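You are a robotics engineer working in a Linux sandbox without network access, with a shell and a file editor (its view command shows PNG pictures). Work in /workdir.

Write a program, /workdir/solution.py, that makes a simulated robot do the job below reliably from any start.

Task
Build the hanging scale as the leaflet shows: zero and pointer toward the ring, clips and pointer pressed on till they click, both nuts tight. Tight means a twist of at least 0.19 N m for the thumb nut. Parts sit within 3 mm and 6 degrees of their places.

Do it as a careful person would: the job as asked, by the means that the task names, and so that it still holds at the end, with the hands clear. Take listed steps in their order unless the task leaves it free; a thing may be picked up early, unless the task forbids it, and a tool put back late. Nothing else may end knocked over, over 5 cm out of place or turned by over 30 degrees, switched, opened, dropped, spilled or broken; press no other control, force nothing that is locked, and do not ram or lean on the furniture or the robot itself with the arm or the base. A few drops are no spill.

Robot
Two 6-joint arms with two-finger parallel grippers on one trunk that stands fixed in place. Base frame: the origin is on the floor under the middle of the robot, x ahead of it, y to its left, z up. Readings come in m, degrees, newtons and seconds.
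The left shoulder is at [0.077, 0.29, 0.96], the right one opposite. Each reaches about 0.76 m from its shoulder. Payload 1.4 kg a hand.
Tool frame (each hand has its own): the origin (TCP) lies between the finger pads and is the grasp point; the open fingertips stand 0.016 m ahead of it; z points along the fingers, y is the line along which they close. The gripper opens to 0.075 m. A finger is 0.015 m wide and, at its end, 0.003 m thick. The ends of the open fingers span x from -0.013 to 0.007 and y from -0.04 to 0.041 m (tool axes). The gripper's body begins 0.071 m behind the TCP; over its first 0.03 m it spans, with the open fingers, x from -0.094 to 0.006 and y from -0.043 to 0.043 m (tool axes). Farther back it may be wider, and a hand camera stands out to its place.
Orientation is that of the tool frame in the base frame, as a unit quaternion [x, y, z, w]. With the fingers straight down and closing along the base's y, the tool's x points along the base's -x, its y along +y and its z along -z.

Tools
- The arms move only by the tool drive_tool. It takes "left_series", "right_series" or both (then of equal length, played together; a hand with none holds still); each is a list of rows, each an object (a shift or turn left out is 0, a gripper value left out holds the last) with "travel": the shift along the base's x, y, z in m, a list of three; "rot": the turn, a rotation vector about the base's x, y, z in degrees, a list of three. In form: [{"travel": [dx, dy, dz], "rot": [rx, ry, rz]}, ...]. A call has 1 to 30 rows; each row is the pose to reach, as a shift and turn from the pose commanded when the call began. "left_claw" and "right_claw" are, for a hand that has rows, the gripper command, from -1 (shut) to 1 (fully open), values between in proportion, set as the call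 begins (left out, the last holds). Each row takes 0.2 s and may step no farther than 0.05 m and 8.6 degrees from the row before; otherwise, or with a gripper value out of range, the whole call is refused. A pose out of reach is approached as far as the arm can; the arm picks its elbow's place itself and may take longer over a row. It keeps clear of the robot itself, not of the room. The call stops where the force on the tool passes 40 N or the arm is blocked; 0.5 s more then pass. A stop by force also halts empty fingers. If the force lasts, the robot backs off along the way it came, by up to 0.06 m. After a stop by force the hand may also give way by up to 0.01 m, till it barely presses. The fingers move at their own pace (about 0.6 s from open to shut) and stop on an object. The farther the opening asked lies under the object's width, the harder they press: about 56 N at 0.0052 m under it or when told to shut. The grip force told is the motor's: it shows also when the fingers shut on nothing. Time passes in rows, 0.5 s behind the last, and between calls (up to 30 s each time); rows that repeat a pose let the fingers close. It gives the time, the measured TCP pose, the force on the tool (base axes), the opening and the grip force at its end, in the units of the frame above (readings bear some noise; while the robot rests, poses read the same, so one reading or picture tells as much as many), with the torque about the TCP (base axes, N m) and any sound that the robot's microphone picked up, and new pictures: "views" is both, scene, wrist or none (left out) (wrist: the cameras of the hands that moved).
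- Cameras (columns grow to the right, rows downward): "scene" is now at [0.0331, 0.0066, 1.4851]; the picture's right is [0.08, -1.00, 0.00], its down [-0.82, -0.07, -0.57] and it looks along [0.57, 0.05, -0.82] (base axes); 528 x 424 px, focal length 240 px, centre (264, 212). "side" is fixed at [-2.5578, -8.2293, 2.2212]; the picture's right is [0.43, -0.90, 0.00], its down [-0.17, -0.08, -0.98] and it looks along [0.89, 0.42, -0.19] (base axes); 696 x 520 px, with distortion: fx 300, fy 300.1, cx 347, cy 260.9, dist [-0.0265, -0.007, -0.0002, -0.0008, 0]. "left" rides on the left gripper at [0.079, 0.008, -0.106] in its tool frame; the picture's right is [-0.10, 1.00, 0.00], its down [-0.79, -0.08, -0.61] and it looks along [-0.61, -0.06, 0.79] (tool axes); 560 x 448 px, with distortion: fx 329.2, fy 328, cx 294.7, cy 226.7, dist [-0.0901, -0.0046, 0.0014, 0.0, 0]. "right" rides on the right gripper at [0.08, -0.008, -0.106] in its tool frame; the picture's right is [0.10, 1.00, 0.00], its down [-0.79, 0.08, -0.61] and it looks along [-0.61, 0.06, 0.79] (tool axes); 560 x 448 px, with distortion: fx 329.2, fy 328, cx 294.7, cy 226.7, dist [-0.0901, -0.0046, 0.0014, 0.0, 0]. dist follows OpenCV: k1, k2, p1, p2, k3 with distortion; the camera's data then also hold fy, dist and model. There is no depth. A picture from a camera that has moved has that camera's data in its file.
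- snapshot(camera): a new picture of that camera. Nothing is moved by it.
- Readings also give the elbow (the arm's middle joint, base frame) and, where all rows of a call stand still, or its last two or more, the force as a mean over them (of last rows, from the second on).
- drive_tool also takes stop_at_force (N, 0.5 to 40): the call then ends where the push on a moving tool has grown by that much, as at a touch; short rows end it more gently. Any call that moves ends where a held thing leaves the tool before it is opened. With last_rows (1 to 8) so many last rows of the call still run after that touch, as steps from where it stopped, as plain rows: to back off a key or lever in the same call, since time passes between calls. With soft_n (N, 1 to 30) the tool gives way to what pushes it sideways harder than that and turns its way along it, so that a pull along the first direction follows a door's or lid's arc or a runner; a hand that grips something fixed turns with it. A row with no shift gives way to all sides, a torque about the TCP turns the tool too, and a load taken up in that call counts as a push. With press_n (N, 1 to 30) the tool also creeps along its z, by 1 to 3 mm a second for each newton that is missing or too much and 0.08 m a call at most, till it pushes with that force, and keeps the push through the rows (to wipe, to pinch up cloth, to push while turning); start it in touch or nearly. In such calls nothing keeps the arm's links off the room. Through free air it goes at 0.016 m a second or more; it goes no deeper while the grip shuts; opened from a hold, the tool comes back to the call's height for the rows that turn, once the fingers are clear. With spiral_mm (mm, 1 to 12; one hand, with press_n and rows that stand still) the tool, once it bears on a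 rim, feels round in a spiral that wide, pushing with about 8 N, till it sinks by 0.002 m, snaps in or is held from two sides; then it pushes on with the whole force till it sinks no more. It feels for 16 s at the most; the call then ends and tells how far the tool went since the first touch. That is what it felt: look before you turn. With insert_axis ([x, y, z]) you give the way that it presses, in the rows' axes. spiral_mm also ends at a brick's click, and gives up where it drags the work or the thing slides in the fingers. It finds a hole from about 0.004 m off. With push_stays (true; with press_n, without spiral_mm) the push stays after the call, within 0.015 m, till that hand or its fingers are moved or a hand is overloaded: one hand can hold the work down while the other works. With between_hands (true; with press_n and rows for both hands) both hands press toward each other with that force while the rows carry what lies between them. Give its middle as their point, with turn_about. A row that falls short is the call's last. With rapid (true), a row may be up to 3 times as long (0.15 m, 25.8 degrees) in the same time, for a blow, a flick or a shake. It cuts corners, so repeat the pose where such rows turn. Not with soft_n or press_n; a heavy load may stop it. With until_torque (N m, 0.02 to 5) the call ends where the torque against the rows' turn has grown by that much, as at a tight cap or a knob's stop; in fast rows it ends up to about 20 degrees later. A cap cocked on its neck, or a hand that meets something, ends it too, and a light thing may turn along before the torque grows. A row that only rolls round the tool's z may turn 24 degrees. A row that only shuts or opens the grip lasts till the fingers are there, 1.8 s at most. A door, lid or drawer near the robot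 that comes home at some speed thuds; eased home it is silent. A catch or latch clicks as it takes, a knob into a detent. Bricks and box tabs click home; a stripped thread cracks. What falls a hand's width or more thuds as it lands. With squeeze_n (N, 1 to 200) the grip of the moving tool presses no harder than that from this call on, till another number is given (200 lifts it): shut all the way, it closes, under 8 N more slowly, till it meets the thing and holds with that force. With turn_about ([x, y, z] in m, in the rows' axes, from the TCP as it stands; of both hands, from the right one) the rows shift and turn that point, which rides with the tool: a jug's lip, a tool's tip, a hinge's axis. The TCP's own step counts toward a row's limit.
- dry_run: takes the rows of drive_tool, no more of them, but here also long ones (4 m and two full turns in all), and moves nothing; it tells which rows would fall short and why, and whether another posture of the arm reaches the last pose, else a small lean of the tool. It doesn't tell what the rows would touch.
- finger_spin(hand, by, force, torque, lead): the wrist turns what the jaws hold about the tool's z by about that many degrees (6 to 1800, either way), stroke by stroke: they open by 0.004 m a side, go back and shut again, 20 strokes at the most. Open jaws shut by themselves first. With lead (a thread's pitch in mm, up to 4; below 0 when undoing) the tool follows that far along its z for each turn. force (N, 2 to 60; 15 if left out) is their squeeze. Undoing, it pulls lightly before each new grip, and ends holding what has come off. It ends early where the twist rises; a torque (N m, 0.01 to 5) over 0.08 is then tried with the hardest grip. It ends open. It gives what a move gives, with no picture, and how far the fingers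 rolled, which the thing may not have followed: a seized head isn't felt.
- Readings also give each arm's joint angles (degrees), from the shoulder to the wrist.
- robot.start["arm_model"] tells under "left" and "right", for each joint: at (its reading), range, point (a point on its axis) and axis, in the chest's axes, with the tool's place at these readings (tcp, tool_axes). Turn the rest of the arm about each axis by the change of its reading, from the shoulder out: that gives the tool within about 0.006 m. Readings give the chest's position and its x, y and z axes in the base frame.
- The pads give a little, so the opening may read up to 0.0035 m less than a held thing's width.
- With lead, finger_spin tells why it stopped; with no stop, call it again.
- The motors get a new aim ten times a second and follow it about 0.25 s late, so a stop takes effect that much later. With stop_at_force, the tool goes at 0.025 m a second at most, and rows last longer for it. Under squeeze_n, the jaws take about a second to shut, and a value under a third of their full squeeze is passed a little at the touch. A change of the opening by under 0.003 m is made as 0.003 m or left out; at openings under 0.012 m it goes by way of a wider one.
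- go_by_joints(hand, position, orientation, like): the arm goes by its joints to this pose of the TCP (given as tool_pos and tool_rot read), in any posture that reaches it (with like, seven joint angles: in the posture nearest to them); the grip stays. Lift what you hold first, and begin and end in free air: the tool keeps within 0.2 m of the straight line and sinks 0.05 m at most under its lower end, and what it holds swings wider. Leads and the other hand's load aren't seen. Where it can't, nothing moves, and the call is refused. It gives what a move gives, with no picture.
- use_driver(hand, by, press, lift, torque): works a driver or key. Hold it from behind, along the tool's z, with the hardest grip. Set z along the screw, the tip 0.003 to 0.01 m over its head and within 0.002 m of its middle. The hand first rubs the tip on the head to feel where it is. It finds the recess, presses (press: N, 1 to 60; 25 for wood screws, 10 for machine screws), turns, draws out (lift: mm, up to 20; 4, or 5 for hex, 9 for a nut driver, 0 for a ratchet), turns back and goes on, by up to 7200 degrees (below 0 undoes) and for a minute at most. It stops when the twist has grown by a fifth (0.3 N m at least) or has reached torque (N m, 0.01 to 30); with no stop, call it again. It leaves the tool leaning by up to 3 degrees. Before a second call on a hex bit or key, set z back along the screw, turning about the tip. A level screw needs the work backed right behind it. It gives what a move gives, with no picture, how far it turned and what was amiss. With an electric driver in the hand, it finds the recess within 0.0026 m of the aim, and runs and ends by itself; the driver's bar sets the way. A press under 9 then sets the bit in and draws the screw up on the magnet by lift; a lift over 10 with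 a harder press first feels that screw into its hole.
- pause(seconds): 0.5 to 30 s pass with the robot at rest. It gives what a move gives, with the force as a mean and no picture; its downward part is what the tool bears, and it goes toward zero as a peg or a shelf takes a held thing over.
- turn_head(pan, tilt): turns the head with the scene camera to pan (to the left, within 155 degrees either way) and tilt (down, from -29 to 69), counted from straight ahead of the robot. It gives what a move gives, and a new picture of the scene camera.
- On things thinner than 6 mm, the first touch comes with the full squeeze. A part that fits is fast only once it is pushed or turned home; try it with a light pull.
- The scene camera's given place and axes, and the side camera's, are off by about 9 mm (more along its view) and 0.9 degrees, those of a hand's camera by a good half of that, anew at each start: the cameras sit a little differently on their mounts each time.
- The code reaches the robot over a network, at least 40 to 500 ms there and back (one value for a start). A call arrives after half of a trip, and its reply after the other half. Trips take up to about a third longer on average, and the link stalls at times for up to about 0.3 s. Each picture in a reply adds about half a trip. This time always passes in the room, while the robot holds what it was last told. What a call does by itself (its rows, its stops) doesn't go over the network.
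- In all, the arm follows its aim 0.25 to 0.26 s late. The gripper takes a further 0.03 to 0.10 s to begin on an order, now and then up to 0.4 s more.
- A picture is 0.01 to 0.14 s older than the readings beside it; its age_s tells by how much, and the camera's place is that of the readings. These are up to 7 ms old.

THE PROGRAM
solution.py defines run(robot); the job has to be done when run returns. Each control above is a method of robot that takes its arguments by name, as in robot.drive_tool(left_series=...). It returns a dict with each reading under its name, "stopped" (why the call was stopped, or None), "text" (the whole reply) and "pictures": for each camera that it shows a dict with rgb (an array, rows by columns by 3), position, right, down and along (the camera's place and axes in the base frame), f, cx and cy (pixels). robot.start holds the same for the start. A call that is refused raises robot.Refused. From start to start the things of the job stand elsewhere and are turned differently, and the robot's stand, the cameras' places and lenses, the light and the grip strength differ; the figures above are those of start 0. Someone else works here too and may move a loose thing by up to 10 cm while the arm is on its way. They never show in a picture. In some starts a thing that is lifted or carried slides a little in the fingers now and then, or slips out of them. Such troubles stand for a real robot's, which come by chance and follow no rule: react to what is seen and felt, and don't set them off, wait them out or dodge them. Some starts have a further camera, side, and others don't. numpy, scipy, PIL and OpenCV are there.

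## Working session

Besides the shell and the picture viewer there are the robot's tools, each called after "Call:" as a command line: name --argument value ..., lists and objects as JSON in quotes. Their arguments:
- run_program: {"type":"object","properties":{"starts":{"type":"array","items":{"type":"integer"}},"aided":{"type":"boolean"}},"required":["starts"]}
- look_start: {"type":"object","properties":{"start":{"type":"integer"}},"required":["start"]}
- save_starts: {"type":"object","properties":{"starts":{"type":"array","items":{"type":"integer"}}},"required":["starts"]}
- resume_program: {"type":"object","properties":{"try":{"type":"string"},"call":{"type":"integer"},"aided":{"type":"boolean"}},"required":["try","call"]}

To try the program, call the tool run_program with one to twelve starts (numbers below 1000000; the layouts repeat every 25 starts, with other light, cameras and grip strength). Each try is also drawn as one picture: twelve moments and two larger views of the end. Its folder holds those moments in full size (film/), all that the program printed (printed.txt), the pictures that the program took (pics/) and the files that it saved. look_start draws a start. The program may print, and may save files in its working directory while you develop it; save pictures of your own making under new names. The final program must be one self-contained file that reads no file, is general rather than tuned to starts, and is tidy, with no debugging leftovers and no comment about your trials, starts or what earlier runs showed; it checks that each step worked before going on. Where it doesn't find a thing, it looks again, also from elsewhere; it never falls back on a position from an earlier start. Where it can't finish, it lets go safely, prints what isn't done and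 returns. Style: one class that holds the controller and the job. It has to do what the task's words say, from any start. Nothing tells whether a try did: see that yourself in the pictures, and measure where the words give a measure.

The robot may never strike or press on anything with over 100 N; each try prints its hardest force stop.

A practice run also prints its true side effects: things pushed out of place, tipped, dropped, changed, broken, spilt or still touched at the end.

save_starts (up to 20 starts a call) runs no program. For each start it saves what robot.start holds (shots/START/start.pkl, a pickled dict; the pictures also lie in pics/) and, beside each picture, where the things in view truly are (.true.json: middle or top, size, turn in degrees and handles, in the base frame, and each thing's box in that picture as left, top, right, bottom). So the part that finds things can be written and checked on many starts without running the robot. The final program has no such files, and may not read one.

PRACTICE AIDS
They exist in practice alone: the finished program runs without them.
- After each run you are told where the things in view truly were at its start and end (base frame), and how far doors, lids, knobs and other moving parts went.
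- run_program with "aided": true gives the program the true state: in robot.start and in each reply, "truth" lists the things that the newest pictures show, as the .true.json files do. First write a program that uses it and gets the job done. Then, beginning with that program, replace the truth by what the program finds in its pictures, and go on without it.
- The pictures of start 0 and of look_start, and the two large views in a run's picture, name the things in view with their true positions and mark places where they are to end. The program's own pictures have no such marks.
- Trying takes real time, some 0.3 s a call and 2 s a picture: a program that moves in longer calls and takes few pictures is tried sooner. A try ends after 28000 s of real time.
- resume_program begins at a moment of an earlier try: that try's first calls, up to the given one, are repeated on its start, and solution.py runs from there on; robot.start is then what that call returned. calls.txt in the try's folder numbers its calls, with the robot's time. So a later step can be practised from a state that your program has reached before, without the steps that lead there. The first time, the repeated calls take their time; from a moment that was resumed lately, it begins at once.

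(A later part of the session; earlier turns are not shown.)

```bash
cd /workdir && cat src/p7.py
```

```text
    # ------------------------------------------------------------ taking, putting and drawing things

    def grip(self, hand, opening):
        self.drive(hand, [self.tool(hand)] * 2, opening)

    def lift(self, hand, height):
        self.settle(hand, raised(self.tool(hand), height), 2 * MM, 2)

    def lower(self, hand, goal, beyond):
        """Goes slowly down to a pose and tries to go beyond, so as to bear lightly on what it meets. Gives the height left."""
        end = raised(goal, -beyond)
        self.drive(hand, self.within_reach(hand, np.array([*self.straight(self.tool(hand), end, 0.004), end])))
        return self.tool(hand)[2, 3] - goal[2, 3]

    def press(self, hand, force, depth, **options):
        """Lets the tool creep straight down, through about that depth of free air, till it bears with a force."""
        self.drive(hand, [self.tool(hand)] * min(5 + int(depth / 0.0016), 30), press_n=force, insert_axis=[0, 0, -1], **options)

    def seek(self, thing):
        """Takes a close look at a loose part, and searches for it if it is no longer there."""
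        kind = thing['kind']
        if kind == 'case':
            return self.seek_case()
        self.forget(thing)
        self.unseen |= length(CHART - middle(kind, thing['T'])[:2]) < 0.13
        self.glance(middle(kind, thing['T']), close_range(kind))
        self.find(kind)
        thing.update(T=self.things[-1]['T'])
        self.things[-1], self.views = thing, []

    def seek_case(self):
        """Looks for the case about where it was, from above, and then from elsewhere."""
        for distance in (0.3, 0.36, 0.4, 0.33, 0.3, 0.27, 0.35):
            view = self.glance(middle('case', self.case['T']), distance)
            if view and self.place_case(view):
                self.views = []
                return
        raise RuntimeError('the case is lost from sight')

    def place_case(self, view):
        """Finds the case in a view, by its dial once that is in, though it may have been pushed and turned."""
        case, dial, guesses = self.case, self.fitted('dial', 0), [self.case['T']]
        kind, seat = ('dial', dial['seat']) if dial else ('case', np.eye(4))
        own = [t for t in self.things if t is case or t['seat'] is not None]
        for _, poses in self.spot(view, kind, self.ground([case]) + seat[2, 3], own)[:1]:
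            guesses.append(max(poses[0] @ inv(seat) @ turn('z', [0, 180]), key=lambda T: T[:3, 0] @ case['T'][:3, 0]))
        fits = [self.see(view, case, (12, 12, 6, 8), 40, T @ turn('z', spin)) for T in guesses for spin in (0, 7, -7)]
        found = max(fits, key=lambda found: found['share'])
        zero = find_zero(view, found['seen'] @ seat) if dial else None
        if zero is not None:
            found = self.see(view, case, (3, 2, 1, 3), 12, self.camera(view) @ zero @ inv(seat))
        if found['share'] > 0.5:
            case['T'] = found['T']
        return found['share'] > 0.5 and (zero is not None or not dial)

    def spy(self, hand, thing, errors, search):
        """Corrects the pose of a thing on the bench by a picture from where the hand is. Tells whether it showed."""
        view = self.look(hand)
        if thing['kind'] in ROUND:
            glancing = unit(thing['T'][:3, 3] - self.camera(view)[:3, 3])[2] > -0.6
            thing['T'], errors = self.resting(thing), (errors[0], 3 if glancing else 0.3, 0.3, errors[3])
        found = self.see(view, thing, errors, search)
        if found['share'] > 0.5:
            poses = alike(thing['kind'], found['T'])
            thing['T'] = poses[length(gap(poses, thing['T'])[:, 3:]).argmin()]
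        return found['share'] > 0.5

    def sight(self, thing):
        """The direction in which a hand's camera sees what that hand holds."""
        return unit(self.pose(thing)[:3, 3] - (self.tool(thing['hand']) @ self.mount[thing['hand']])[:3, 3])

    def reckon(self, thing, height):
        """Takes a held thing to be at this height on its line of sight, as far as its size in the picture allows."""
        T, sight = self.pose(thing), self.sight(thing)
        depth = np.clip(thing['depth'] + (height - T[2, 3]) / min(sight[2], -0.2), -DEPTH, DEPTH)
        thing.update(hold=inv(self.tool(thing['hand'])) @ frame(sight * (depth - thing['depth'])) @ T, depth=depth)

    def swivelled(self, hand, T, turns):
        """The poses of a held thing after these turns between the pads."""
        pivot = self.tool(hand) @ frame(TIP - 3 * MM * UP)
        return pivot @ turns @ inv(pivot) @ T

    def check_hold(self, thing, view, play=1.5 * MM):
        """Corrects how a thing sits in the fingers by a view. Tells whether it is still there."""
        hand, kind, T, sight = thing['hand'], thing['kind'], self.pose(thing), self.sight(thing)
        last, lean = frame(-sight * thing['depth']) @ T, 1 if kind in ('dial', 'cover') else 0.05

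        def better(found, guesses, errors, search, margin):
            return max([found] + [self.see(view, thing, errors, search, guess) for guess in guesses],
                       key=lambda f: f['share'] + margin * (f is found))

        found = self.see(view, thing, (0.3, 0.3, lean, 0.5), 0, last)
        if found['share'] < 0.95 * thing['share']:
            found = better(found, [last], (2, 1.5, lean, 2), 8, 0.06)
        if kind == 'cover':
            found = better(found, self.swivelled(hand, last, turn('y', [2, -2, 4, -4])), (1, 1, 1.5, 1), 0, 0.04)
        if kind in ROUND and found['share'] < 0.8 * thing['share']:
            found = better(found, frame(np.outer((0, 5, -5, 10, -10), sight) * MM) @ last, (1.5, 1.5, lean, 2), 12, 0.12)
        if kind not in ROUND and found['share'] < (0.35 if kind == 'pointer' else 0.5):
            turns = np.vstack([turn('y', [0, 6, -6, 15, -15]), turn('z', [5, -5])])
            tries = [self.see(view, thing, (3, 3, 5, 4), 16, guess) for guess in self.swivelled(hand, last, turns)]
            signs = self.signs(view, MATERIALS[SHAPES[kind][0]['material']], [thing])
            found = max([found] + tries, key=lambda f: f['share'] + 2 * match(view, signs, kind, f['seen'], 0)[0] + 0.25 * (f is found))
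        if found['share'] > 0.35:
            thing.update(hold=inv(self.tool(hand)) @ frame(sight * thing['depth']) @ found['T'], share=max(found['share'], 0.6))
            x = gap(last, found['T'])
            if length(np.cross(x[:3], sight)) < play and length(x[3:]) < ASKEW and kind != 'cover':
                self.reckon(thing, T[2, 3])
        return found['share'] > 0.35 and self.opening(hand) > 0.7 * MM

    def take(self, thing, hand, grasp):
        """Picks a thing up. Tells whether it is in the hand; if not, its place has been looked at anew."""
        kind = thing['kind']
        G, width = self.grasps[kind]['tool'][grasp], self.grasps[kind]['width'][grasp]
        self.make_way(hand)
        self.travel(hand, raised(thing['T'] @ G, 0.035), width + SPARE)
        if not self.spy(hand, thing, (8, 6, 8, 6) if kind == 'bridge' else (8, 2, 1, 5), 30):
            self.seek(thing)
            self.shun(thing, grasp)
            return False
        for height in (0.016, 0.014):
            cost = self.handling(kind, self.resting(thing)[None], self.terrain([thing]))[0, HANDS.index(hand), grasp]
            if length(gap(self.tool(hand), thing['T'] @ G)[3:]) > ASKEW or np.isinf(cost) and height > 0.015:
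                self.shun(thing, grasp)
                return False
            self.settle(hand, raised(thing['T'] @ G, height), MM, 2)
            if height > 0.015:
                self.spy(hand, thing, (2, 1.5, 1, 2), 8)
        left = self.lower(hand, thing['T'] @ G, (1 if kind in ROUND + ('case', 'bridge') else 6 if kind == 'cover' else 4) * MM)
        if left < 3.5 * MM:
            self.grip(hand, 0)
            if -4.5 * MM < self.opening(hand) - width < 2 * MM:
                tips = carry(self.tool(hand), gripper_points(width))[:, 2].min() - carry(thing['T'], POINTS[kind])[:, 2].min()
                thing.update(hand=hand, hold=inv(self.tool(hand)) @ raised(thing['T'], min(tips, 0)), grasp=grasp)
                thing.update(share=1.0, depth=0, felt=False)
                self.lift(hand, 0.03)
                if self.check_hold(thing, self.look(hand), 4 * MM):
                    turned = length(untwist(thing['hold'] @ G)[3:])
                    if turned > ASKEW:
                        raise Mishap(f'the {kind} is held the wrong way')
                    if kind != 'cover' or turned < SAG:
                        return True
                self.lower(hand, thing['T'] @ G, 0)
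                thing.update(hand=None)
        self.grip(hand, width + SPARE)
        self.lift(hand, 0.04)
        self.seek(thing)
        self.shun(thing, grasp)
        return False

    def shun(self, thing, grasp):
        """Makes a grasp that has failed, and those like it, dearer."""
        tools = self.grasps[thing['kind']]['tool']
        thing['misses'] = thing['misses'] + 2.0 * (length(gap(tools, tools[grasp]) * (1, 1, 1, 0.02, 0.02, 0.02)) < 0.007)

    def ease(self, hand, left, beyond):
        """Takes back most of the push that lower() left."""
        self.slide_to(hand, raised(self.tool(hand), np.clip(left + beyond - 1.5 * MM, 0, 0.012)))

    def let_go(self, thing):
        """Opens the fingers as far as there is room, and draws them off upward."""
        hand, tool, rise = thing['hand'], self.tool(thing['hand']), 0.06 if thing['kind'] == 'case' else 0.032
        thing.update(T=self.pose(thing), hand=None)
        H, widths = cv2.dilate(self.terrain(), disc(1)), self.opening(hand) + np.array([18, 14, 11, 8]) * MM
        width = next((w for w in widths if clearance(H, raised(tool, 3 * MM)[None], gripper_points(w))[0] > 0), widths[-1])
        self.grip(hand, max(width, 13 * MM))
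        self.drive(hand, self.within_reach(hand, self.straight(self.tool(hand), raised(self.tool(hand), rise), 0.006)))

    def put(self, thing, goal):
        """Puts what a hand holds down on the bench."""
        hand, kind = thing['hand'], thing['kind']
        tool = goal @ self.grasps[kind]['tool'][thing['grasp']]
        hover = (0.035 if kind == 'case' else 0.015) + max(self.bench - carry(tool @ thing['hold'], POINTS[kind])[:, 2].min(), 0)
        self.travel(hand, raised(tool, hover))
        if self.check_hold(thing, self.look(hand)):
            held = tool @ thing['hold']
            x = gap(held, goal) * (1 if kind in ROUND else (1, 1, 0, 0, 0, 1))
            if length(x[3:]) < ASKEW:
                tool = self.within_reach(hand, frame(held[:3, 3]) @ twist(x) @ frame(-held[:3, 3]) @ tool)
        self.settle(hand, raised(tool, hover - 0.005), 1.5 * MM)
        left = self.lower(hand, tool, 4 * MM)
        self.ease(hand, left, 4 * MM)
        if kind == 'case':
            self.settle(hand, raised(tool, max(left, 0)), 1.5 * MM, 3)
        self.let_go(thing)
        if length(gap(thing['T'], goal)[3:]) < 90 * DEG:
            thing['T'] = goal
        if not self.spy(hand, thing, (6, 2, 1, 5), 20):
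            self.seek(thing)

    def draw_near(self, thing):
        """Draws a part that can't be gripped where it lies to a better place, under a fingertip."""
        kind, H = thing['kind'], self.terrain([thing])
        ways = list(self.drags(thing))
        if not ways:
            raise RuntimeError(f'the {kind} is out of reach')
        far = self.remoteness(H)
        hand, first, last, after, _ = min(ways, key=lambda way: way[4] + min(
            self.handling(kind, alike(kind, way[3])[::3], H).min(), 25 + 80 * far[square(middle(kind, way[3]))]))
        before = thing['T']
        self.make_way(hand)
        self.travel(hand, raised(first, 0.025), 0)
        if self.spy(hand, thing, (8, 2, 1, 5), 30):
            shift = frame(middle(kind, thing['T']) - middle(kind, before))
            first, last = self.within_reach(hand, shift @ np.array([first, last]))
            for height in (0.008, MM):
                self.settle(hand, raised(first, height), MM, 2)
            self.bear(hand, [first, *self.straight(first, last, 0.004)], TIP, 4 * unit(last[:3, 3] - first[:3, 3]) - 7 * UP)
            self.lift(hand, 0.03)
            thing['T'] = after
            thing['drawn'].append(first[:3, 3])
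        self.seek(thing)

    def put_aside(self, thing):
        self.fetch(thing, np.minimum(self.seating(thing['kind'], 0, self.site[None])[0].min(0), 20), False)

    def make_room(self, thing, final, direct, dear):
        """Puts other parts aside if they alone make it so dear to take a part or to pass it on. Tells whether it did."""
        kind, others = thing['kind'], [t for t in self.loose() if t is not thing and t['kind'] not in HANDLES]
        cost, _, grasp, pose, goal = self.route(thing, final, direct, others)
        if cost >= dear - 2 * CLEARING or self.kept:
            return False
        places = [pose] if goal is None else [pose, goal]
        self.kept = [(SHAPES[kind], T) for T in places]
        taken = cv2.dilate(height_map(self.kept, 0), disc(16)) > 0
        for T in places:
            points = carry(T @ self.grasps[kind]['tool'][grasp], gripper_points(self.grasps[kind]['width'][grasp] + SPARE))
            taken[cells(points[points[:, 2] < self.bench + 0.035, :2])] = True
        way = [t for t in others if cv2.dilate(np.uint8(taken), disc(4))[cells(footprint(t['kind'], t['T']))].any()]
        try:
            for other in way:
                self.put_aside(other)
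        finally:
            self.kept = []
        return bool(way)

    def fetch(self, thing, final, direct=True):
        """Gets a thing into a hand, in a grasp whose final cost is low. Not direct: puts it aside."""
        for _ in range(16):
            cost, hand, grasp, pose, goal = self.route(thing, final, direct)
            if cost > final.min() + 3 * STOPOVER and self.make_room(thing, final, direct, cost):
                continue
            if np.isinf(cost):
                self.draw_near(thing)
                continue
            thing['T'] = pose
            if self.take(thing, hand, grasp):
                if goal is not None:
                    self.put(thing, goal)
                if goal is None or not direct:
                    return
        raise RuntimeError(f"the {thing['kind']} could not be picked up")

    def level(self):
        return self.case['T'][2, 2] > np.cos(2.5 * DEG)

    def move_case(self, steps):
        """Clears a place on the bench where the arms can do these steps, and stands the case there."""
        if self.all('dial')[0]['seat'] is not None:
            raise RuntimeError('the scale has got out of reach')
        self.site, looked = self.work_spot(steps), False
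        while (way := [thing for thing in self.loose() if self.in_the_way(thing, self.site[None])[0]]) or not looked:
            looked = not way
            if way:
                self.put_aside(way[0])
            for thing in self.loose() if looked and self.level() else ():
                if length(middle(thing['kind'], thing['T']) - self.site[:3, 3]) < 0.25:
                    self.seek(thing)
        for _ in range(4):
            self.fetch(self.case, self.handling('case', self.site[None], self.terrain([self.case]))[0])
            self.put(self.case, self.site)
            x = gap(self.case['T'], self.site)
            if not self.level():
                raise Mishap('something lies under the case')
            if length(x[:2]) < 0.008 and abs(x[5]) < 5 * DEG:
                break
        else:
            raise Mishap('the case could not be stood in its place')
        self.mark_case(0)
        for hand in HANDS:
            self.measure_arm(hand, 3)
        self.site = self.case['T']

    def draw_back(self):
        """If the case has been pushed from its place, takes it by an ear and draws it back."""
        case, x, ears = self.case, gap(self.case['T'], self.site), frame(0.04 * UP)
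        if length(x[:2]) < 0.015 and abs(x[5]) < 10 * DEG or not self.level():
            return
        cost = self.handling('cover', np.array([case['T'], *self.straight(case['T'], self.site)]) @ ears, self.terrain([case])).max(0)
        if np.isinf(cost.min()):
            return
        k, grasp = np.unravel_index(cost.argmin(), cost.shape)
        hand, G = HANDS[k], ears @ self.grasps['cover']['tool'][grasp]
        self.make_way(hand)
        self.travel(hand, raised(case['T'] @ G, 0.065), 0.04)
        if not self.check_case(self.look(hand)):
            raise Mishap('the case has moved')
        self.settle(hand, raised(case['T'] @ G, 0.058), MM, 2)
        self.lower(hand, case['T'] @ G, 0)
        self.grip(hand, 0)
        self.drive(hand, self.straight(case['T'], self.site, 0.005) @ G)
        self.grip(hand, 0.04)
        self.lift(hand, 0.06)
        case['T'] = self.site
        self.seek_case()
```

```bash
cd /workdir && cat src/p8.py
```

```text
    # ------------------------------------------------------------ fitting the parts

    def fitted(self, kind, index):
        """The part that sits in a seat; None if there is none."""
        return next((t for t in self.all(kind) if t['seat'] is not None and length(gap(t['seat'], SEATS[kind][index])[:2]) < 0.02), None)

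    def check_case(self, view, spin=2, felt=False, stud=None):
        """Corrects the case's pose by a view, but not its height once that was felt; most closely at a stud, if given."""
        rise, lean = (0.05, 0.05) if felt else (2, 0.5)
        found = self.see(view, self.case, (3, rise, lean, spin), 8)
        if found['share'] < 0.55:
            found = max(found, self.see(view, self.case, (6, 1.5 * rise, 2 * lean, 2 * spin), 25), key=lambda found: found['share'])
        if found['share'] < 0.35:
            return False
        close = stud is not None and self.see(view, self.case, (1.5, 0.05, 0.02, 0.02), 0, found['T'], stud[:3, 3])
        self.case['T'] = (close if close and close['share'] > 0.45 else found)['T']
        return True

    def offset(self, thing, seat, aside=False):
        """How a held part lies off its seat, by a picture that shows both. Unless it is aside, the cover hides the case's ears."""
        view = self.look(thing['hand'])
        if not self.check_hold(thing, view):
            raise Mishap(f"the {thing['kind']} has slipped")
        spin = 0.02 if thing['kind'] == 'cover' and not aside else 2
        if not self.check_case(view, spin, thing['felt'], seat if thing['kind'] == 'nut' else None):
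            raise Mishap('the case has moved')
        x = gap(self.case['T'] @ seat, self.pose(thing))
        if length(x[3:]) > ASKEW:
            raise Mishap(f"the {thing['kind']} is held the wrong way")
        return x

    def aim(self, thing, seat, height, close):
        """Brings a held part to a height over its seat."""
        hand, size = thing['hand'], np.abs(POINTS[thing['kind']][:, :2]).max()
        for _ in range(5):
            x = np.r_[height * UP, 0, 0, 0] - self.offset(thing, seat)
            straight = length(x[3:5]) < 1.2 * DEG and abs(x[5]) * size < 1.5 * close
            if straight and length(x[:2]) < close and abs(x[2]) < 2 * MM:
                break
            goal = frame(x[:3]) @ self.tool(hand) if straight else raised(self.case['T'] @ seat, height) @ inv(thing['hold'])
            self.settle(hand, goal, 0.7 * close, 3)

    def gauge(self, thing, seat):
        """Touches the cover's rim with a held nut, to learn just how high the nut is."""
        rim = rim_by(seat)
        self.travel(thing['hand'], raised(self.case['T'] @ rim, 0.02) @ inv(thing['hold']))
        self.aim(thing, rim, 0.014, 1.5 * MM)
        self.press(thing['hand'], 3, 0.02)
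        thing['felt'] = True
        self.reckon(thing, self.pose(thing)[2, 3] - self.offset(thing, rim)[2])
        self.lift(thing['hand'], 0.008)

    def insert(self, thing, seat):
        """Lowers a held part onto its seat. Where it bears on a pin's top instead, it is aimed anew or felt into place."""
        hand, kind = thing['hand'], thing['kind']
        gates = np.array(GATES[kind]) * MM - seat[2, 3]
        top, gate = max(gates[0] + 0.012, 0.072 - seat[2, 3]), gates[0]
        self.travel(hand, raised(self.case['T'] @ seat, top) @ inv(thing['hold']))
        self.aim(thing, seat, top, 1.5 * MM)
        for attempt, nudge in enumerate(NUDGES):
            self.settle(hand, raised(self.case['T'] @ seat, gate + 4 * MM) @ inv(thing['hold']), MM, 2)
            self.aim(thing, seat @ nudge, gate + 4 * MM, 0.6 * MM)
            self.press(hand, 4, gate + 4 * MM)
            x = self.offset(thing, seat)
            if attempt % 2 and kind != 'nut' and x[2] > min(0.5 * gates[-1], 6 * MM) and length(x[:2]) < 4 * MM:
                self.press(hand, 7, 0, spiral_mm=3)
                x = self.offset(thing, seat)
            if length(x[:2]) > 4 * MM:
                gate = gates[0]
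            elif x[2] < 0.5 * gates[-1]:
                return
            else:
                gate, thing['felt'] = gates[np.abs(gates - x[2]).argmin()], True
                self.reckon(thing, self.pose(thing)[2, 3] + np.clip(gate - x[2], -3 * MM, 3 * MM) * (kind != 'nut'))
            self.lift(hand, gate + 4 * MM - x[2])
        raise Mishap(f'the {kind} does not go on')

    def cap(self, cover, seat):
        """Sets the cover on: first the ear that is held, with the other one high; then that one is swept over its stud."""
        hand, side = cover['hand'], np.sign(inv(cover['hold'])[0, 3])
        ears = frame(np.outer((side, -side), (0.106, 0, 0)))

        def hinged(height, pitch, yaw=0):
            held = raised(self.case['T'] @ seat, height) @ ears[0] @ nudge @ turn('z', yaw) @ turn('y', side * pitch) @ ears[1]
            return held @ inv(cover['hold'])

        def misses(aside=False):
            self.offset(cover, seat, aside)
            return gap(self.case['T'] @ seat @ ears, self.pose(cover) @ ears)[:, :3]

        for attempt, nudge in enumerate(NUDGES[2:]):
            self.travel(hand, frame(self.case['T'][:3, 1] * 0.035 * (-1) ** attempt) @ hinged(0.034, 4))
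            misses(True)
            for height in (0.032, 0.025, 0.024):
                self.settle(hand, hinged(height, 4), 0.6 * MM, 3)
                if height > 0.024:
                    misses()
            self.press(hand, 4, 0.012)
            near = misses()[0]
            if near[2] < 0.012 and length(near[:2]) < 4 * MM:
                nudge = frame(near * (1, 1, 0) @ (self.case['T'] @ seat)[:3, :3])
                self.settle(hand, hinged(0.007, 4), MM, 2)
                u = np.linspace(0, 1, 48)
                self.drive(hand, [hinged(0.007, pitch, yaw) for pitch, yaw in zip(4 - 4.5 * u, 2 * np.sin(6 * np.pi * u))])
                self.ease(hand, self.lower(hand, hinged(0, -0.5), 2 * MM), 2 * MM)
                near, far = misses()
                if near[2] < 5 * MM and far[2] < 9 * MM and length(far[:2]) < 8 * MM:
                    return
            self.lift(hand, 0.032 - near[2])
        raise Mishap('the cover does not go on')

    def snap(self, thing):
        """Presses a part home till it is heard to click."""
        for force in (10, 18, 26, 26):
            if 'snap' in self.heard or 'click' in self.heard:
                break
            self.bear(thing['hand'], [self.tool(thing['hand'])] * 4, thing['hold'][:3, 3], -force * UP)
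        if 'snap' not in self.heard and 'click' not in self.heard:
            raise Mishap(f"the {thing['kind']} does not click")

    def touch_rim(self, hand, tool):
        """Touches the cover's rim with shut fingers, in this pose in the case, to learn just how high it is for this arm."""
        self.travel(hand, raised(self.case['T'] @ tool, 0.035), SHUT)
        if not self.check_case(self.look(hand)):
            raise Mishap('the case has moved')
        self.settle(hand, raised(self.case['T'] @ tool, 0.01), MM, 2)
        self.press(hand, 3, 0.015)
        self.case['T'] = raised(self.case['T'], np.clip(gap(self.case['T'] @ tool, self.tool(hand))[2] + MM / 2, -7 * MM, 7 * MM))

    def tighten(self, index):
        """Runs a nut down its stud stroke by stroke till it is snug, then slowly turns it tight."""
        nut, seat, snug, tight = self.fitted('nut', index), SEATS['nut'][index], False, False
        cost = self.spinning(index, self.case['T'][None])[0]
        if np.isinf(cost.min()):
            raise RuntimeError('a nut is out of reach')
        k, span, first = np.unravel_index(cost.argmin(), cost.shape)
        hand, poses = HANDS[k], seat @ np.roll(SPINS, -first, 0)[:STROKES[span] + 1]
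        self.make_way(hand)
        self.touch_rim(hand, rim_by(seat) @ frame(-GRIP * UP) @ inv(seat) @ poses[0])
        self.travel(hand, raised(self.case['T'] @ poses[0], 0.03), WIDE)
        for stroke in range(120):
            if (snug or stroke % 2 == 0) and not self.check_case(self.look(hand), 2, True, seat):
                break
            if not stroke:
                self.settle(hand, raised(self.case['T'] @ poses[0], 0.018), MM, 2)
            self.settle(hand, self.case['T'] @ poses[0], MM, 2)
            self.grip(hand, 0)
            if self.opening(hand) < 0.02:
                break
            path = seat @ turn('z', -np.arange(1.5, 16, 1.5)) @ inv(seat) @ poses[0] if snug else poses[1:]
            resisted = not self.drive(hand, self.case['T'] @ path, until_torque=TIGHT if snug else SNUG)
            turned = -gap(self.case['T'] @ poses[0], self.tool(hand))[5]
            nut['seat'] = raised(seat, max(nut['seat'][2, 3] - seat[2, 3] - PITCH * turned / (2 * np.pi), -THREAD))
            if snug and (resisted or self.now[hand + '_wrist_torque'][2] > TIGHT):
                tight = True
                break
            back = self.case['T'] @ poses[max(round(turned / (7.5 * DEG)), 0)::-1]
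            back[:, :3, 3] += np.outer(np.linspace(1, 0, len(back)), gap(back[0], self.tool(hand))[:3] * (1, 1, 0)) + 6 * MM * UP
            self.drive(hand, [self.tool(hand), self.tool(hand), back[0], *back], WIDE)
            snug = resisted
        seat = raised(seat, -THREAD) if tight else nut['seat']
        nut.update(hand=hand, hold=inv(self.tool(hand)) @ self.pose(nut), seat=None)
        self.release(nut, seat, tight)
        if not tight:
            raise Mishap('a nut is not tight')

    def seat_of(self, kind, index):
        """Where a part is to go in the case. A spring goes by the pins of the two bars as they truly lie."""
        seat = SEATS[kind][index]
        if kind == 'spring':
            a, b = [carry(self.all(bar)[0]['seat'], (seat[0, 3], 0, 0)) for bar in ('hook bar', 'hanger')]
            seat = frame((*(a + b)[:2] / 2, seat[2, 3])) @ turn('z', np.degrees(np.arctan2(a[0] - b[0], b[1] - a[1])))
        return seat

    def release(self, thing, seat, fast=False):
        """Lets a part go and looks, from several sides if need be, whether it sits in its place. Gives its heading's error.

        A part that was felt or heard to be fast counts as in place in any case."""
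        hand, kind = thing['hand'], thing['kind']
        self.let_go(thing)
        thing['T'] = self.case['T'] @ seat
        for again in range(4):
            view = self.glance(middle(kind, thing['T']), close_range(kind)) if again else self.look(hand)
            if view and self.check_case(view, stud=seat if kind == 'nut' else None):
                found = self.see(view, thing, (1.5, 0.3, 0.05, 2 if kind != 'cover' else 0.3), 6, self.case['T'] @ seat)
                x = gap(self.case['T'] @ seat, found['T'])
                if found['share'] > 0.5 and length(x[:2]) < 2.4 * MM and (found['headed'] or kind != 'dial'):
                    thing['seat'], self.views = inv(self.case['T']) @ found['T'] if kind in PLAYING else seat, []
                    return x[5] / DEG
            elif again:
                self.seek_case()
                thing['T'] = self.case['T'] @ seat
        if fast:
            thing['seat'], self.views = seat, []
            return 0
        self.seek(thing)
        raise Mishap(f'the {kind} is not in its place')

    def straighten(self, thing, hand, grasp, seat):
        """Takes hold of a part on its pin again and turns it true."""
        kind = thing['kind']
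        G, width = self.grasps[kind]['tool'][grasp], self.grasps[kind]['width'][grasp]
        self.make_way(hand)
        self.travel(hand, raised(self.pose(thing) @ G, 0.03), width + 8 * MM)
        for height in (0.016, 0.012):
            self.check_case(self.look(hand))
            self.settle(hand, raised(self.pose(thing) @ G, height), 0.7 * MM, 3)
        self.lower(hand, self.pose(thing) @ G, 0)
        self.grip(hand, 0)
        thing.update(hand=hand, hold=inv(self.tool(hand)) @ self.pose(thing), seat=None, share=0.8, depth=0)
        for _ in range(2):
            error, axis = self.offset(thing, seat)[5] / DEG, frame(self.pose(thing)[:3, 3])
            self.settle(hand, axis @ turn('z', -error) @ inv(axis) @ self.tool(hand), 0.6 * MM, 2)

    def fit_part(self, kind, index):
        if np.isinf(self.seating(kind, index, self.case['T'][None]).min()):
            self.move_case([(kind, index)])
        final = self.seating(kind, index, self.case['T'][None])[0]
        thing = min((t for t in self.loose() if t['kind'] == kind), key=lambda t: self.route(t, final.min(0))[0])
        self.fetch(thing, final.min(0))
        hand, grasp, self.heard = thing['hand'], thing['grasp'], ''
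        seat = alike(kind, self.seat_of(kind, index))[final[:, HANDS.index(hand), grasp].argmin()]
        if kind == 'nut':
            self.gauge(thing, seat)
        (self.cap if kind == 'cover' else self.insert)(thing, seat)
        if kind in CLICKING:
            self.snap(thing)
        error = self.release(thing, seat, kind in CLICKING)
        for _ in range(3):
            if abs(error) > SKEW.get(kind, 180):
                self.straighten(thing, hand, grasp, seat)
                error = self.release(thing, seat, kind in CLICKING)
        if kind in SKEW and abs(error) > 5:
            raise RuntimeError(f'the {kind} does not sit straight')

    # ------------------------------------------------------------ the job

    def do_step(self, kind, index):
        self.draw_back()
        if not self.fitted(kind, index):
            self.fit_part(kind, index)
        if kind == 'nut':
            self.tighten(index)

    def empty_hands(self):
        """Puts down what the hands hold. What has fallen out of them is looked for."""
        for thing in [t for t in self.things if t['hand']]:
            hand, kind = thing['hand'], thing['kind']
            stuck = not self.slide_to(hand, raised(self.tool(hand), 0.03), 0.004, stop_at_force=25)
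            if stuck or self.opening(hand) < 0.7 * MM:
                self.let_go(thing)
                thing['T'] = raised(thing['T'], self.ground([thing])[cells(thing['T'][:2, 3])] - thing['T'][2, 3])
                self.seek(thing)
            elif kind == 'case':
                self.put(thing, self.site)
            else:
                k, grasp = HANDS.index(hand), thing['grasp']
                goals, costs = min(self.stopovers(kind, self.terrain()), key=lambda stop: stop[1][:, k, grasp].min())
                self.put(thing, goals[costs[:, k, grasp].argmin()])
                self.shun(thing, grasp)

    def persist(self, step, *arguments):
        """Does a step; after a mishap, gets things back in order and tries again."""
        for attempt in range(6):
            try:
                if attempt:
                    self.empty_hands()
                    self.seek_case()
                return step(*arguments)
            except Mishap as mishap:
                print(f'Trying again: {mishap}.')
        raise RuntimeError('a step failed again and again')

    def build(self):
        left = list(ORDER)
        try:
            self.survey()
            self.persist(self.move_case, ORDER)
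            while left:
                self.persist(self.do_step, *left[0])
                left.pop(0)
            print('The scale is built.')
        except (RuntimeError, Mishap, self.robot.Refused) as trouble:
            print(f'Stopped, as {trouble}. Not fitted:', ', '.join(kind for kind, _ in left))
        for step in (self.empty_hands, lambda: self.park('left'), lambda: self.park('right')):
            try:
                step()
            except (RuntimeError, Mishap, self.robot.Refused) as trouble:
                print(f'While clearing the hands, {trouble}.')
```

```bash
cd /workdir && cat src/p4.py
```

```text
# ---------------------------------------------------------------- the robot and its job

SIGHT = np.array([-np.sin(19 * DEG), 0, np.cos(19 * DEG)])  # from a hand's camera, clear of the fingertips
LOOKS = np.array([turn('z', way) @ turn('y', -pitch) @ DOWN @ turn('z', roll)
                  for way in range(-90, 91, 15) for pitch in range(-20, 51, 10) for roll in (-50, -25, 0, 25, 50)])
PRODS = np.array([turn('z', way) @ turn('y', -pitch) @ DOWN @ turn('z', roll) for way in range(-45, 46, 15)
                  for pitch in (0, 15, 30, 40, 47, 52, 56, 60) for roll in range(-90, 91, 30)])
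STIFFNESS = np.array([255, 255, 255, 14, 14, 10])  # of the joints, in N m a radian
JOINT_DOUBT = np.array([0.6, 0.6, 0.6, 3.5, 2, 3]) * DEG
CHAIN = np.eye(6) + np.pad(np.tril(np.ones((3, 3)), -1), (1, 2))  # a link's pitch takes in the errors of those before it
AHEAD = frame((0.33, 0, 0.05)) @ DOWN  # from an arm's root: about here its readings tell the tool's place best
SHUT, SPARE = 4 * MM, 11 * MM  # the opening for looking, and how much wider than a part the fingers come down
GAZE = unit(np.array([-0.079, 0, 0.116]))  # from a hand's camera to its fingertips
GRIP, WIDE = 19 * MM, 44 * MM  # how high over a nut's seat the fingertips turn it, and their opening between strokes
SPINS = frame(GRIP * UP) @ turn('z', np.arange(0, -360, -7.5)) @ DOWN @ frame(-TIP)  # tool poses on a nut, clockwise
STROKES = (16, 12, 8, 6)  # how many of them a stroke may go through
PITCH, THREAD = 1 * MM, 5.8 * MM
SNUG, TIGHT = 0.2, 0.32  # N m; a nut needs 0.19
SKEW = {'hook bar': 1.3, 'hanger': 1.3, 'dial': 2.5, 'pointer': 2.5}  # degrees past which a part is turned true again
ASKEW = 25 * DEG  # a part that is turned farther than this from what was planned is planned for anew
DEPTH = 4 * MM  # how far a held part may lie behind or before where its size in the picture puts it
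SAG = 4 * DEG  # a cover that droops farther than this is not held firmly
NUDGES = frame(np.array([(0, 0, 0)] * 3 + [(1.4, 0, 0), (-1.4, 0, 0), (0, 1.4, 0), (0, -1.4, 0), (0, 0, 0)]) * MM)
STOPOVER, CLEARING = 4, 3  # the costs of putting a part down on the way, and of moving one out of the way
CHART = MAP_CORNER + CELL * np.stack(np.meshgrid(*[np.arange(1.5, n, 4) for n in MAP_SIZE], indexing='ij'), -1)


class Mishap(Exception):
    """A step went wrong in a way that another try may mend."""


class ScaleBuilder:
    def __init__(self, robot):
        self.robot, self.now, self.heard = robot, robot.start, ''
        self.given_root, self.root, self.given_mount, self.mount, self.finger_fit, self.offsets = {}, {}, {}, {}, {}, {}
        for hand in HANDS:
            joints = robot.start['arm_model'][hand]['point']
            self.root[hand] = self.given_root[hand] = np.array([*joints[0][:2], joints[1][2]]) + robot.start['chest position']
            self.mount[hand] = self.given_mount[hand] = inv(self.read(hand)) @ make_view(robot.start['pictures'][hand])['read']
            self.offsets[hand] = np.zeros(6)
        self.bench = 0.74  # a bench's usual height, till it is measured
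        self.things, self.marks, self.sightings, self.views, self.site, self.kept = [], [], [], [], None, []
        self.edge, self.tall, self.home = np.float32(CHART[[0, 0, -1, -1], [0, -1, -1, 0]]), np.zeros(MAP_SIZE, bool), None
        self.top, self.unseen = np.ones((2, *CHART.shape[:2]), bool)
        self.counts = {material: np.zeros(CHART.shape[:2]) for material in ('bench', 'wood', 'paper')}
        self.grasps, self.seats = {kind: make_grasps(kind) for kind in PINCHES}, {}

    # ------------------------------------------------------------ where things are

    def read(self, hand):
        return frame(self.now[hand + '_tool_pos'], Rot.from_quat(self.now[hand + '_tool_rot']).as_matrix())

    def opening(self, hand):
        return self.now[hand + '_grip_width']

    def angles(self, hand, reading):
        return arm_angles(self.given_root[hand], reading)[0]

    def corrected(self, hand, reading):
        return arm_pose(self.root[hand], self.angles(hand, reading) + self.offsets[hand])

    def as_read(self, hand, T):
        return arm_pose(self.given_root[hand], arm_angles(self.root[hand], T)[0] - self.offsets[hand])

    def tool(self, hand):
        return self.corrected(hand, self.read(hand))

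    def add(self, kind, T):
        self.things.append(dict(kind=kind, T=T, hand=None, hold=None, seat=None, misses=0, drawn=[], felt=False))
        return self.things[-1]

    def all(self, kind):
        return [thing for thing in self.things if thing['kind'] == kind]

    @property
    def case(self):
        return self.all('case')[0]

    def loose(self):
        return [thing for thing in self.things if thing['kind'] in SEATS and thing['seat'] is None]

    def forget(self, thing):
        self.things = [t for t in self.things if t is not thing]

    def pose(self, thing):
        if thing['hand']:
            return self.tool(thing['hand']) @ thing['hold']
        return thing['T'] if thing['seat'] is None else self.pose(self.case) @ thing['seat']

    def carried(self, thing):
        return thing['hand'] or thing['seat'] is not None and self.case['hand']

    def terrain(self, without=(), caution=1):
        """The heights of all that stands on the bench; with caution, also of what may stand there."""
        standing = [t for t in self.things if not self.carried(t)
                    and not any(t is w or w['kind'] == 'case' and t['seat'] is not None for w in without)]
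        unknown = max([0] + [POINTS[kind][:, 2].max() + 0.008 for kind, n in KIT.items() if len(self.all(kind)) < n])
        H = height_map([(SHAPES[t['kind']], self.pose(t)) for t in standing], self.bench + caution * unknown)
        H[self.tall] = self.bench + caution * 0.25
        return H

    # ------------------------------------------------------------ moving

    def call(self, name, **arguments):
        self.now = getattr(self.robot, name)(**arguments)
        self.heard += ''.join(line for line in self.now['text'].splitlines() if line.startswith('heard'))
        return self.now

    def strain(self, hand, T):
        """How awkward tool poses are for an arm; inf where it can't take them."""
        q, stretch = arm_angles(self.root[hand], T)
        way, upper, fore, pitch, swing, roll = np.moveaxis(np.degrees(q - self.offsets[hand]), -1, 0)
        wrist, roll = np.abs(fore - pitch - 13.8), np.abs(roll)
        can = (stretch < 0.513) & (upper - fore > 14) & (upper - fore < 145) & (wrist < 85) & (roll < 115)
        ahead = (T[..., 0, :3] @ BULK.T).min(-1) + T[..., 0, 3]  # of the robot's own body
        can &= (np.abs(swing) < 75) & (np.abs(way) < 95) & (ahead > 0.183)
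        excess = (stretch - 0.45) / 0.04, (roll - 95) / 18, (wrist - 72) / 12, (0.25 - stretch) / 0.05, (0.205 - ahead) / 0.015
        cost = sum(np.maximum(x, 0) ** 2 for x in excess)
        return np.where(can, cost, np.inf)

    def within_reach(self, hand, T):
        """Poses drawn in toward the shoulder as far as the elbow needs."""
        q = arm_angles(self.root[hand], T)[0]
        lack = np.maximum(14 * DEG - (q[..., 1] - q[..., 2]), 0) / 2
        q[..., 1] += lack
        q[..., 2] -= lack
        return arm_pose(self.root[hand], q)

    def drive(self, hand, path, opening=None, **options):
        """Leads the tool through true poses. Tells whether it went on to the end."""
        goals = np.array([self.read(hand), *self.as_read(hand, np.array(path))])
        if opening is not None:
            options[hand + '_claw'] = float(np.clip(opening / 0.0375 - 1, -1, 1))
        for i in range(1, len(goals), 30):
            steps = gap(goals[i - 1], goals[i:i + 30])
            rows = [dict(travel=s[:3].tolist(), rot=np.degrees(s[3:]).tolist()) for s in steps]
            if self.call('drive_tool', **{hand + '_series': rows}, **options)['stopped']:
                return False
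        return True

    def bear(self, hand, path, point, force):
        """Leads the tool along a path while a point of it pushes with a force. The soft joints get the lead that this takes."""
        q = arm_angles(self.root[hand], np.array([path[0]] * 6 + list(path) + [path[-1]] * 4))[0]
        places = (arm_pose(self.root[hand], q[:, None] + 1e-4 * np.c_[np.zeros(6), CHAIN].T) @ np.r_[point, 1])[..., :3]
        lead = (places[:, 1:] - places[:, :1]) / 1e-4 @ force / STIFFNESS @ CHAIN.T
        share = np.r_[np.arange(1, 7) / 6, np.ones(len(path)), np.arange(3, -1, -1) / 4]
        self.drive(hand, arm_pose(self.root[hand], q + share[:, None] * lead))

    def straight(self, start, goal, step=0.025):
        x = gap(start, goal)
        n = int(max(length(x[:3]) / step, length(x[3:]) / (5 * DEG))) + 1
        x = np.outer(np.arange(1, n + 1) / n, x)
        return frame(start[:3, 3] + x[:, :3], Rot.from_rotvec(x[:, 3:]).as_matrix() @ start[:3, :3])

    def swing(self, hand, start, goal, step):
        """A path on which all joints turn evenly."""
        a, b = arm_angles(self.root[hand], np.array([start, goal]))[0]
        fine = arm_pose(self.root[hand], np.linspace(a, b, 41))
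        x = gap(fine[:-1], fine[1:])
        rows = np.r_[0, np.cumsum(np.maximum(length(x[:, :3]) / step, length(x[:, 3:]) / (6.5 * DEG)))]
        u = np.interp(np.linspace(0, rows[-1], int(rows[-1]) + 2), rows, np.linspace(0, 1, 41))
        return arm_pose(self.root[hand], a + u[:, None] * (b - a))

    def slide_to(self, hand, goal, step=0.025, **options):
        return self.drive(hand, self.within_reach(hand, self.straight(self.tool(hand), goal, step)), **options)

    def settle(self, hand, goal, close=0.5 * MM, tries=4):
        """Goes straight to a pose, and corrects till the readings agree."""
        for _ in range(tries):
            x = gap(self.tool(hand), goal)
            if length(x[:2]) < close and abs(x[2]) < 1.5 * close and length(x[3:]) < close / 0.06:
                break
            if not self.slide_to(hand, goal):
                raise Mishap('the hand met something, or lost its load')

    def load(self, hand):
        """Points of what a hand carries, in its tool's frame; lowered by as much as they may droop."""
        tool = self.tool(hand)
        loads = [carry(self.pose(t), FLESH[t['kind']]) for t in self.things if self.carried(t) == hand]
        return [carry(inv(tool), p - np.outer(0.1 * length(p[:, :2] - tool[:2, 3]), UP)) for p in loads]

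    def travel(self, hand, goal, opening=None):
        """Goes to a pose through free air: up as far as needed, over, and down."""
        H, start, load = cv2.dilate(self.terrain(), disc(8)), self.tool(hand), self.load(hand)
        points = np.vstack([gripper_points(w) for w in {self.opening(hand), opening or self.opening(hand)}] + load)
        step = 0.022 if load else 0.035
        for level in min(start[2, 3], goal[2, 3]) + np.arange(0, 0.2, 0.012):
            a, b = [raised(T, max(0, level - T[2, 3])) for T in (start, goal)]
            over = self.swing(hand, *self.within_reach(hand, np.array([a, b])), step)
            if clearance(H, self.swing(hand, over[0], over[-1], 0.008), points).min() > 0.014:
                break
        up = self.straight(start, a, step) if a[2, 3] > start[2, 3] + MM else over[:0]
        down = [b, *self.straight(b, goal, step)] if b[2, 3] > goal[2, 3] + MM else []
        if not self.drive(hand, self.within_reach(hand, np.array([*up, *over, *down, goal])), opening):
            self.slide_to(hand, raised(self.tool(hand), 0.03))
            raise Mishap('the arm met something on its way, or lost its load')

    def park(self, hand, lift=0):
        side = np.sign(self.root[hand][1])
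        rest = frame(self.root[hand] + (0.17, side * 0.13, lift)) @ turn('z', side * 35) @ DOWN
        if length(gap(self.tool(hand), rest)[:3]) > 0.025:
            self.travel(hand, rest)

    def make_way(self, hand):
        self.park(HANDS[1 - HANDS.index(hand)])

    # ------------------------------------------------------------ looking

    def look(self, hand):
        """A view from a hand's camera, or from the head's if there is no hand."""
        view = make_view(self.robot.snapshot(camera=hand or 'scene')['pictures'][hand or 'scene'])
        view.update(hand=hand)
        if hand:
            view.update(fingers=finger_solids(hand, self.opening(hand)), reading=view['read'] @ inv(self.given_mount[hand]))
        return view

    def camera(self, view):
        return self.corrected(view['hand'], view['reading']) @ self.mount[view['hand']] if view['hand'] else view['read']

    def scenery(self, view, without=()):
        """All that a view may show, as solids with their poses in the camera's frame. The fingers come first."""
        to_camera = inv(self.camera(view))
        scene = [(view['fingers'], inv(self.mount[view['hand']]))] if view['hand'] else []
        return scene + [(SHAPES[t['kind']], to_camera @ self.pose(t)) for t in self.things if not any(t is w for w in without)]

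    def see(self, view, thing, errors, search=0, guess=None, near=None):
        """Fits a thing, or what is near a point of it, to a view; errors is what doubt() takes. Finds a pose in the base frame."""
        kind, C, T = thing['kind'], self.camera(view), self.pose(thing) if guess is None else guess
        seated = [t for t in self.things if t['seat'] is not None] if kind == 'case' else []
        solids = SHAPES[kind] + [s for t in seated for s in moved(SHAPES[t['kind']], t['seat'])]
        others = self.scenery(view, [thing] + seated)
        if near is not None:
            others.append(([s for s in solids if length(s['centre'] - near) > 0.035], inv(C) @ T))
            solids = [s for s in solids if length(s['centre'] - near) <= 0.035]
        found = fit(view, solids, inv(C) @ T, doubt(T, *errors), others, (8, 5, 3, 2) if search > 10 else (4, 3, 2), search)
        headed = HEADINGS[kind](view, found['T']) if kind == 'clip' or kind in HEADINGS and errors[3] >= 2 else None
        if headed is not None and headed is not found['T']:
            found = fit(view, solids, headed, doubt(T, 1, errors[1] / 2, errors[2] / 2, 2), others, (4, 3, 2))
        return dict(found, seen=found['T'], T=C @ found['T'], headed=headed is not None)

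    def vantages(self, hand, target, distance):
        """Tool poses from which a hand's camera sees a point, and their costs."""
        way = target - self.root[hand]
        tools = turn('z', np.degrees(np.arctan2(way[1], way[0]))) @ LOOKS
        tools[:, :3, 3] = target - tools[:, :3, :3] @ (self.mount[hand][:3, 3] + distance * SIGHT)
        cost = self.strain(hand, tools) + 6 * (1 + (tools[:, :3, :3] @ SIGHT)[:, 2])
        tools, cost = tools[np.isfinite(cost)], cost[np.isfinite(cost)]
        free = clearance(cv2.dilate(self.terrain(), disc(12)), tools, gripper_points(SHUT)) > 0.02
        return tools[free], cost[free]

    def look_at(self, hand, target, distance, unlike=(), novelty=1.5):
        """A view of a point with shut fingers, from a posture unlike those of the given views; None if there is none."""
        tools, cost = self.vantages(hand, np.array(target), distance)
        if not len(tools):
            return None
        earlier = [self.angles(hand, view['reading']) for view in unlike if view['hand'] == hand]
        if earlier:
            q = arm_angles(self.root[hand], tools)[0]
            cost = cost - novelty * length((q[:, None] - earlier) * (2, 2, 2, 2, 2, 1)).min(1)
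        self.make_way(hand)
        self.travel(hand, tools[cost.argmin()], SHUT)
        return self.look(hand)

    # ------------------------------------------------------------ learning the errors of the arms and cameras

    def find_fingers(self, view):
        """Tells from the open fingers how a hand's camera truly sits."""
        hand = view['hand']
        given = self.given_mount[hand]
        A = np.kron(np.eye(2), given[:3, :3])
        A[:3, 3:] = np.cross(given[:3, 3], given[:3, :3].T).T
        spread = A @ np.diag(np.square([0.004, 0.004, 0.005, 0.006, 0.006, 0.006])) @ A.T
        found = max((fit(view, view['fingers'], inv(given), spread, (), (10, 6, 4, 3, 2), 40, frame(UP * z) @ inv(given))
                     for z in (-0.008, 0, 0.008)), key=lambda found: found['share'])
        if found['share'] > 0.65:
            self.finger_fit[hand], self.mount[hand] = found, inv(found['T'])
        return hand in self.finger_fit

    def mark_case(self, height):
        """Begins to use the case, where it stands this high over the bench, as a mark to measure the arms by."""
        self.marks.append(dict(height=height, place=np.r_[self.case['T'][:2, 3], heading(self.case['T']) * DEG]))

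    def note_case(self, view, found):
        noise = 4 * found['cov'] + doubt(found['T'], 0.8, 0.8, 0.2, 0.2)
        self.sightings.append(dict(hand=view['hand'], q=self.angles(view['hand'], view['reading']), seen=found['seen'],
                                   weight=np.linalg.inv(np.linalg.cholesky(noise)), mark=len(self.marks) - 1))

    def calibrate(self):
        """Finds the errors of the arms and cameras, the bench's height and the marks that agree with all sightings."""
        side, mark, q, seen, weight = [np.array([HANDS.index(s[k]) if k == 'hand' else s[k] for s in self.sightings])
                                       for k in ('hand', 'mark', 'q', 'seen', 'weight')]
        given, places = np.array([self.given_root[h] for h in HANDS]), np.array([m['place'] for m in self.marks])
        fingers = np.array([self.finger_fit[h]['T'] for h in HANDS])
        slack = np.array([np.linalg.cholesky(2 * self.finger_fit[h]['cov']) for h in HANDS])
        heights, ahead = np.array([m['height'] for m in self.marks]), arm_angles(np.zeros(3), AHEAD)[0]

        def unpack(x):
            arms, place = x[:30].reshape(2, 15), places + x[31:].reshape(-1, 3) * (0.01, 0.01, 0.05)
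            offsets, bench = (arms[:, :6] * JOINT_DOUBT) @ CHAIN.T, self.bench + 0.01 * x[30]
            roots = given + AHEAD[:3, 3] - arm_pose(np.zeros(3), ahead + offsets)[:, :3, 3] + 3 * MM * arms[:, 6:9]
            mounts = inv(fingers @ twist((slack @ arms[:, 9:, None])[..., 0]))
            marks = frame(np.c_[place[:, :2], bench + heights]) @ turn('z', np.degrees(place[:, 2]))
            return offsets, roots, mounts, bench, place, marks

        def misses(x):
            offsets, roots, mounts, _, _, marks = unpack(x)
            miss = untwist(inv(arm_pose(roots[side], q + offsets[side]) @ mounts[side] @ seen) @ marks[mark])
            miss = (weight @ miss[..., None])[..., 0]
            return np.r_[(miss / (1 + (miss ** 2).mean(1, keepdims=True) / 3) ** 0.4).ravel(), x[:30], x[30:] / 10]

        *arms, self.bench, place, marks = unpack(least_squares(misses, np.zeros(31 + places.size), max_nfev=25).x)
        self.offsets, self.root, self.mount = [dict(zip(HANDS, x)) for x in arms]
        self.case['T'] = marks[-1]
        for m, p in zip(self.marks, place):
            m['place'] = p
```

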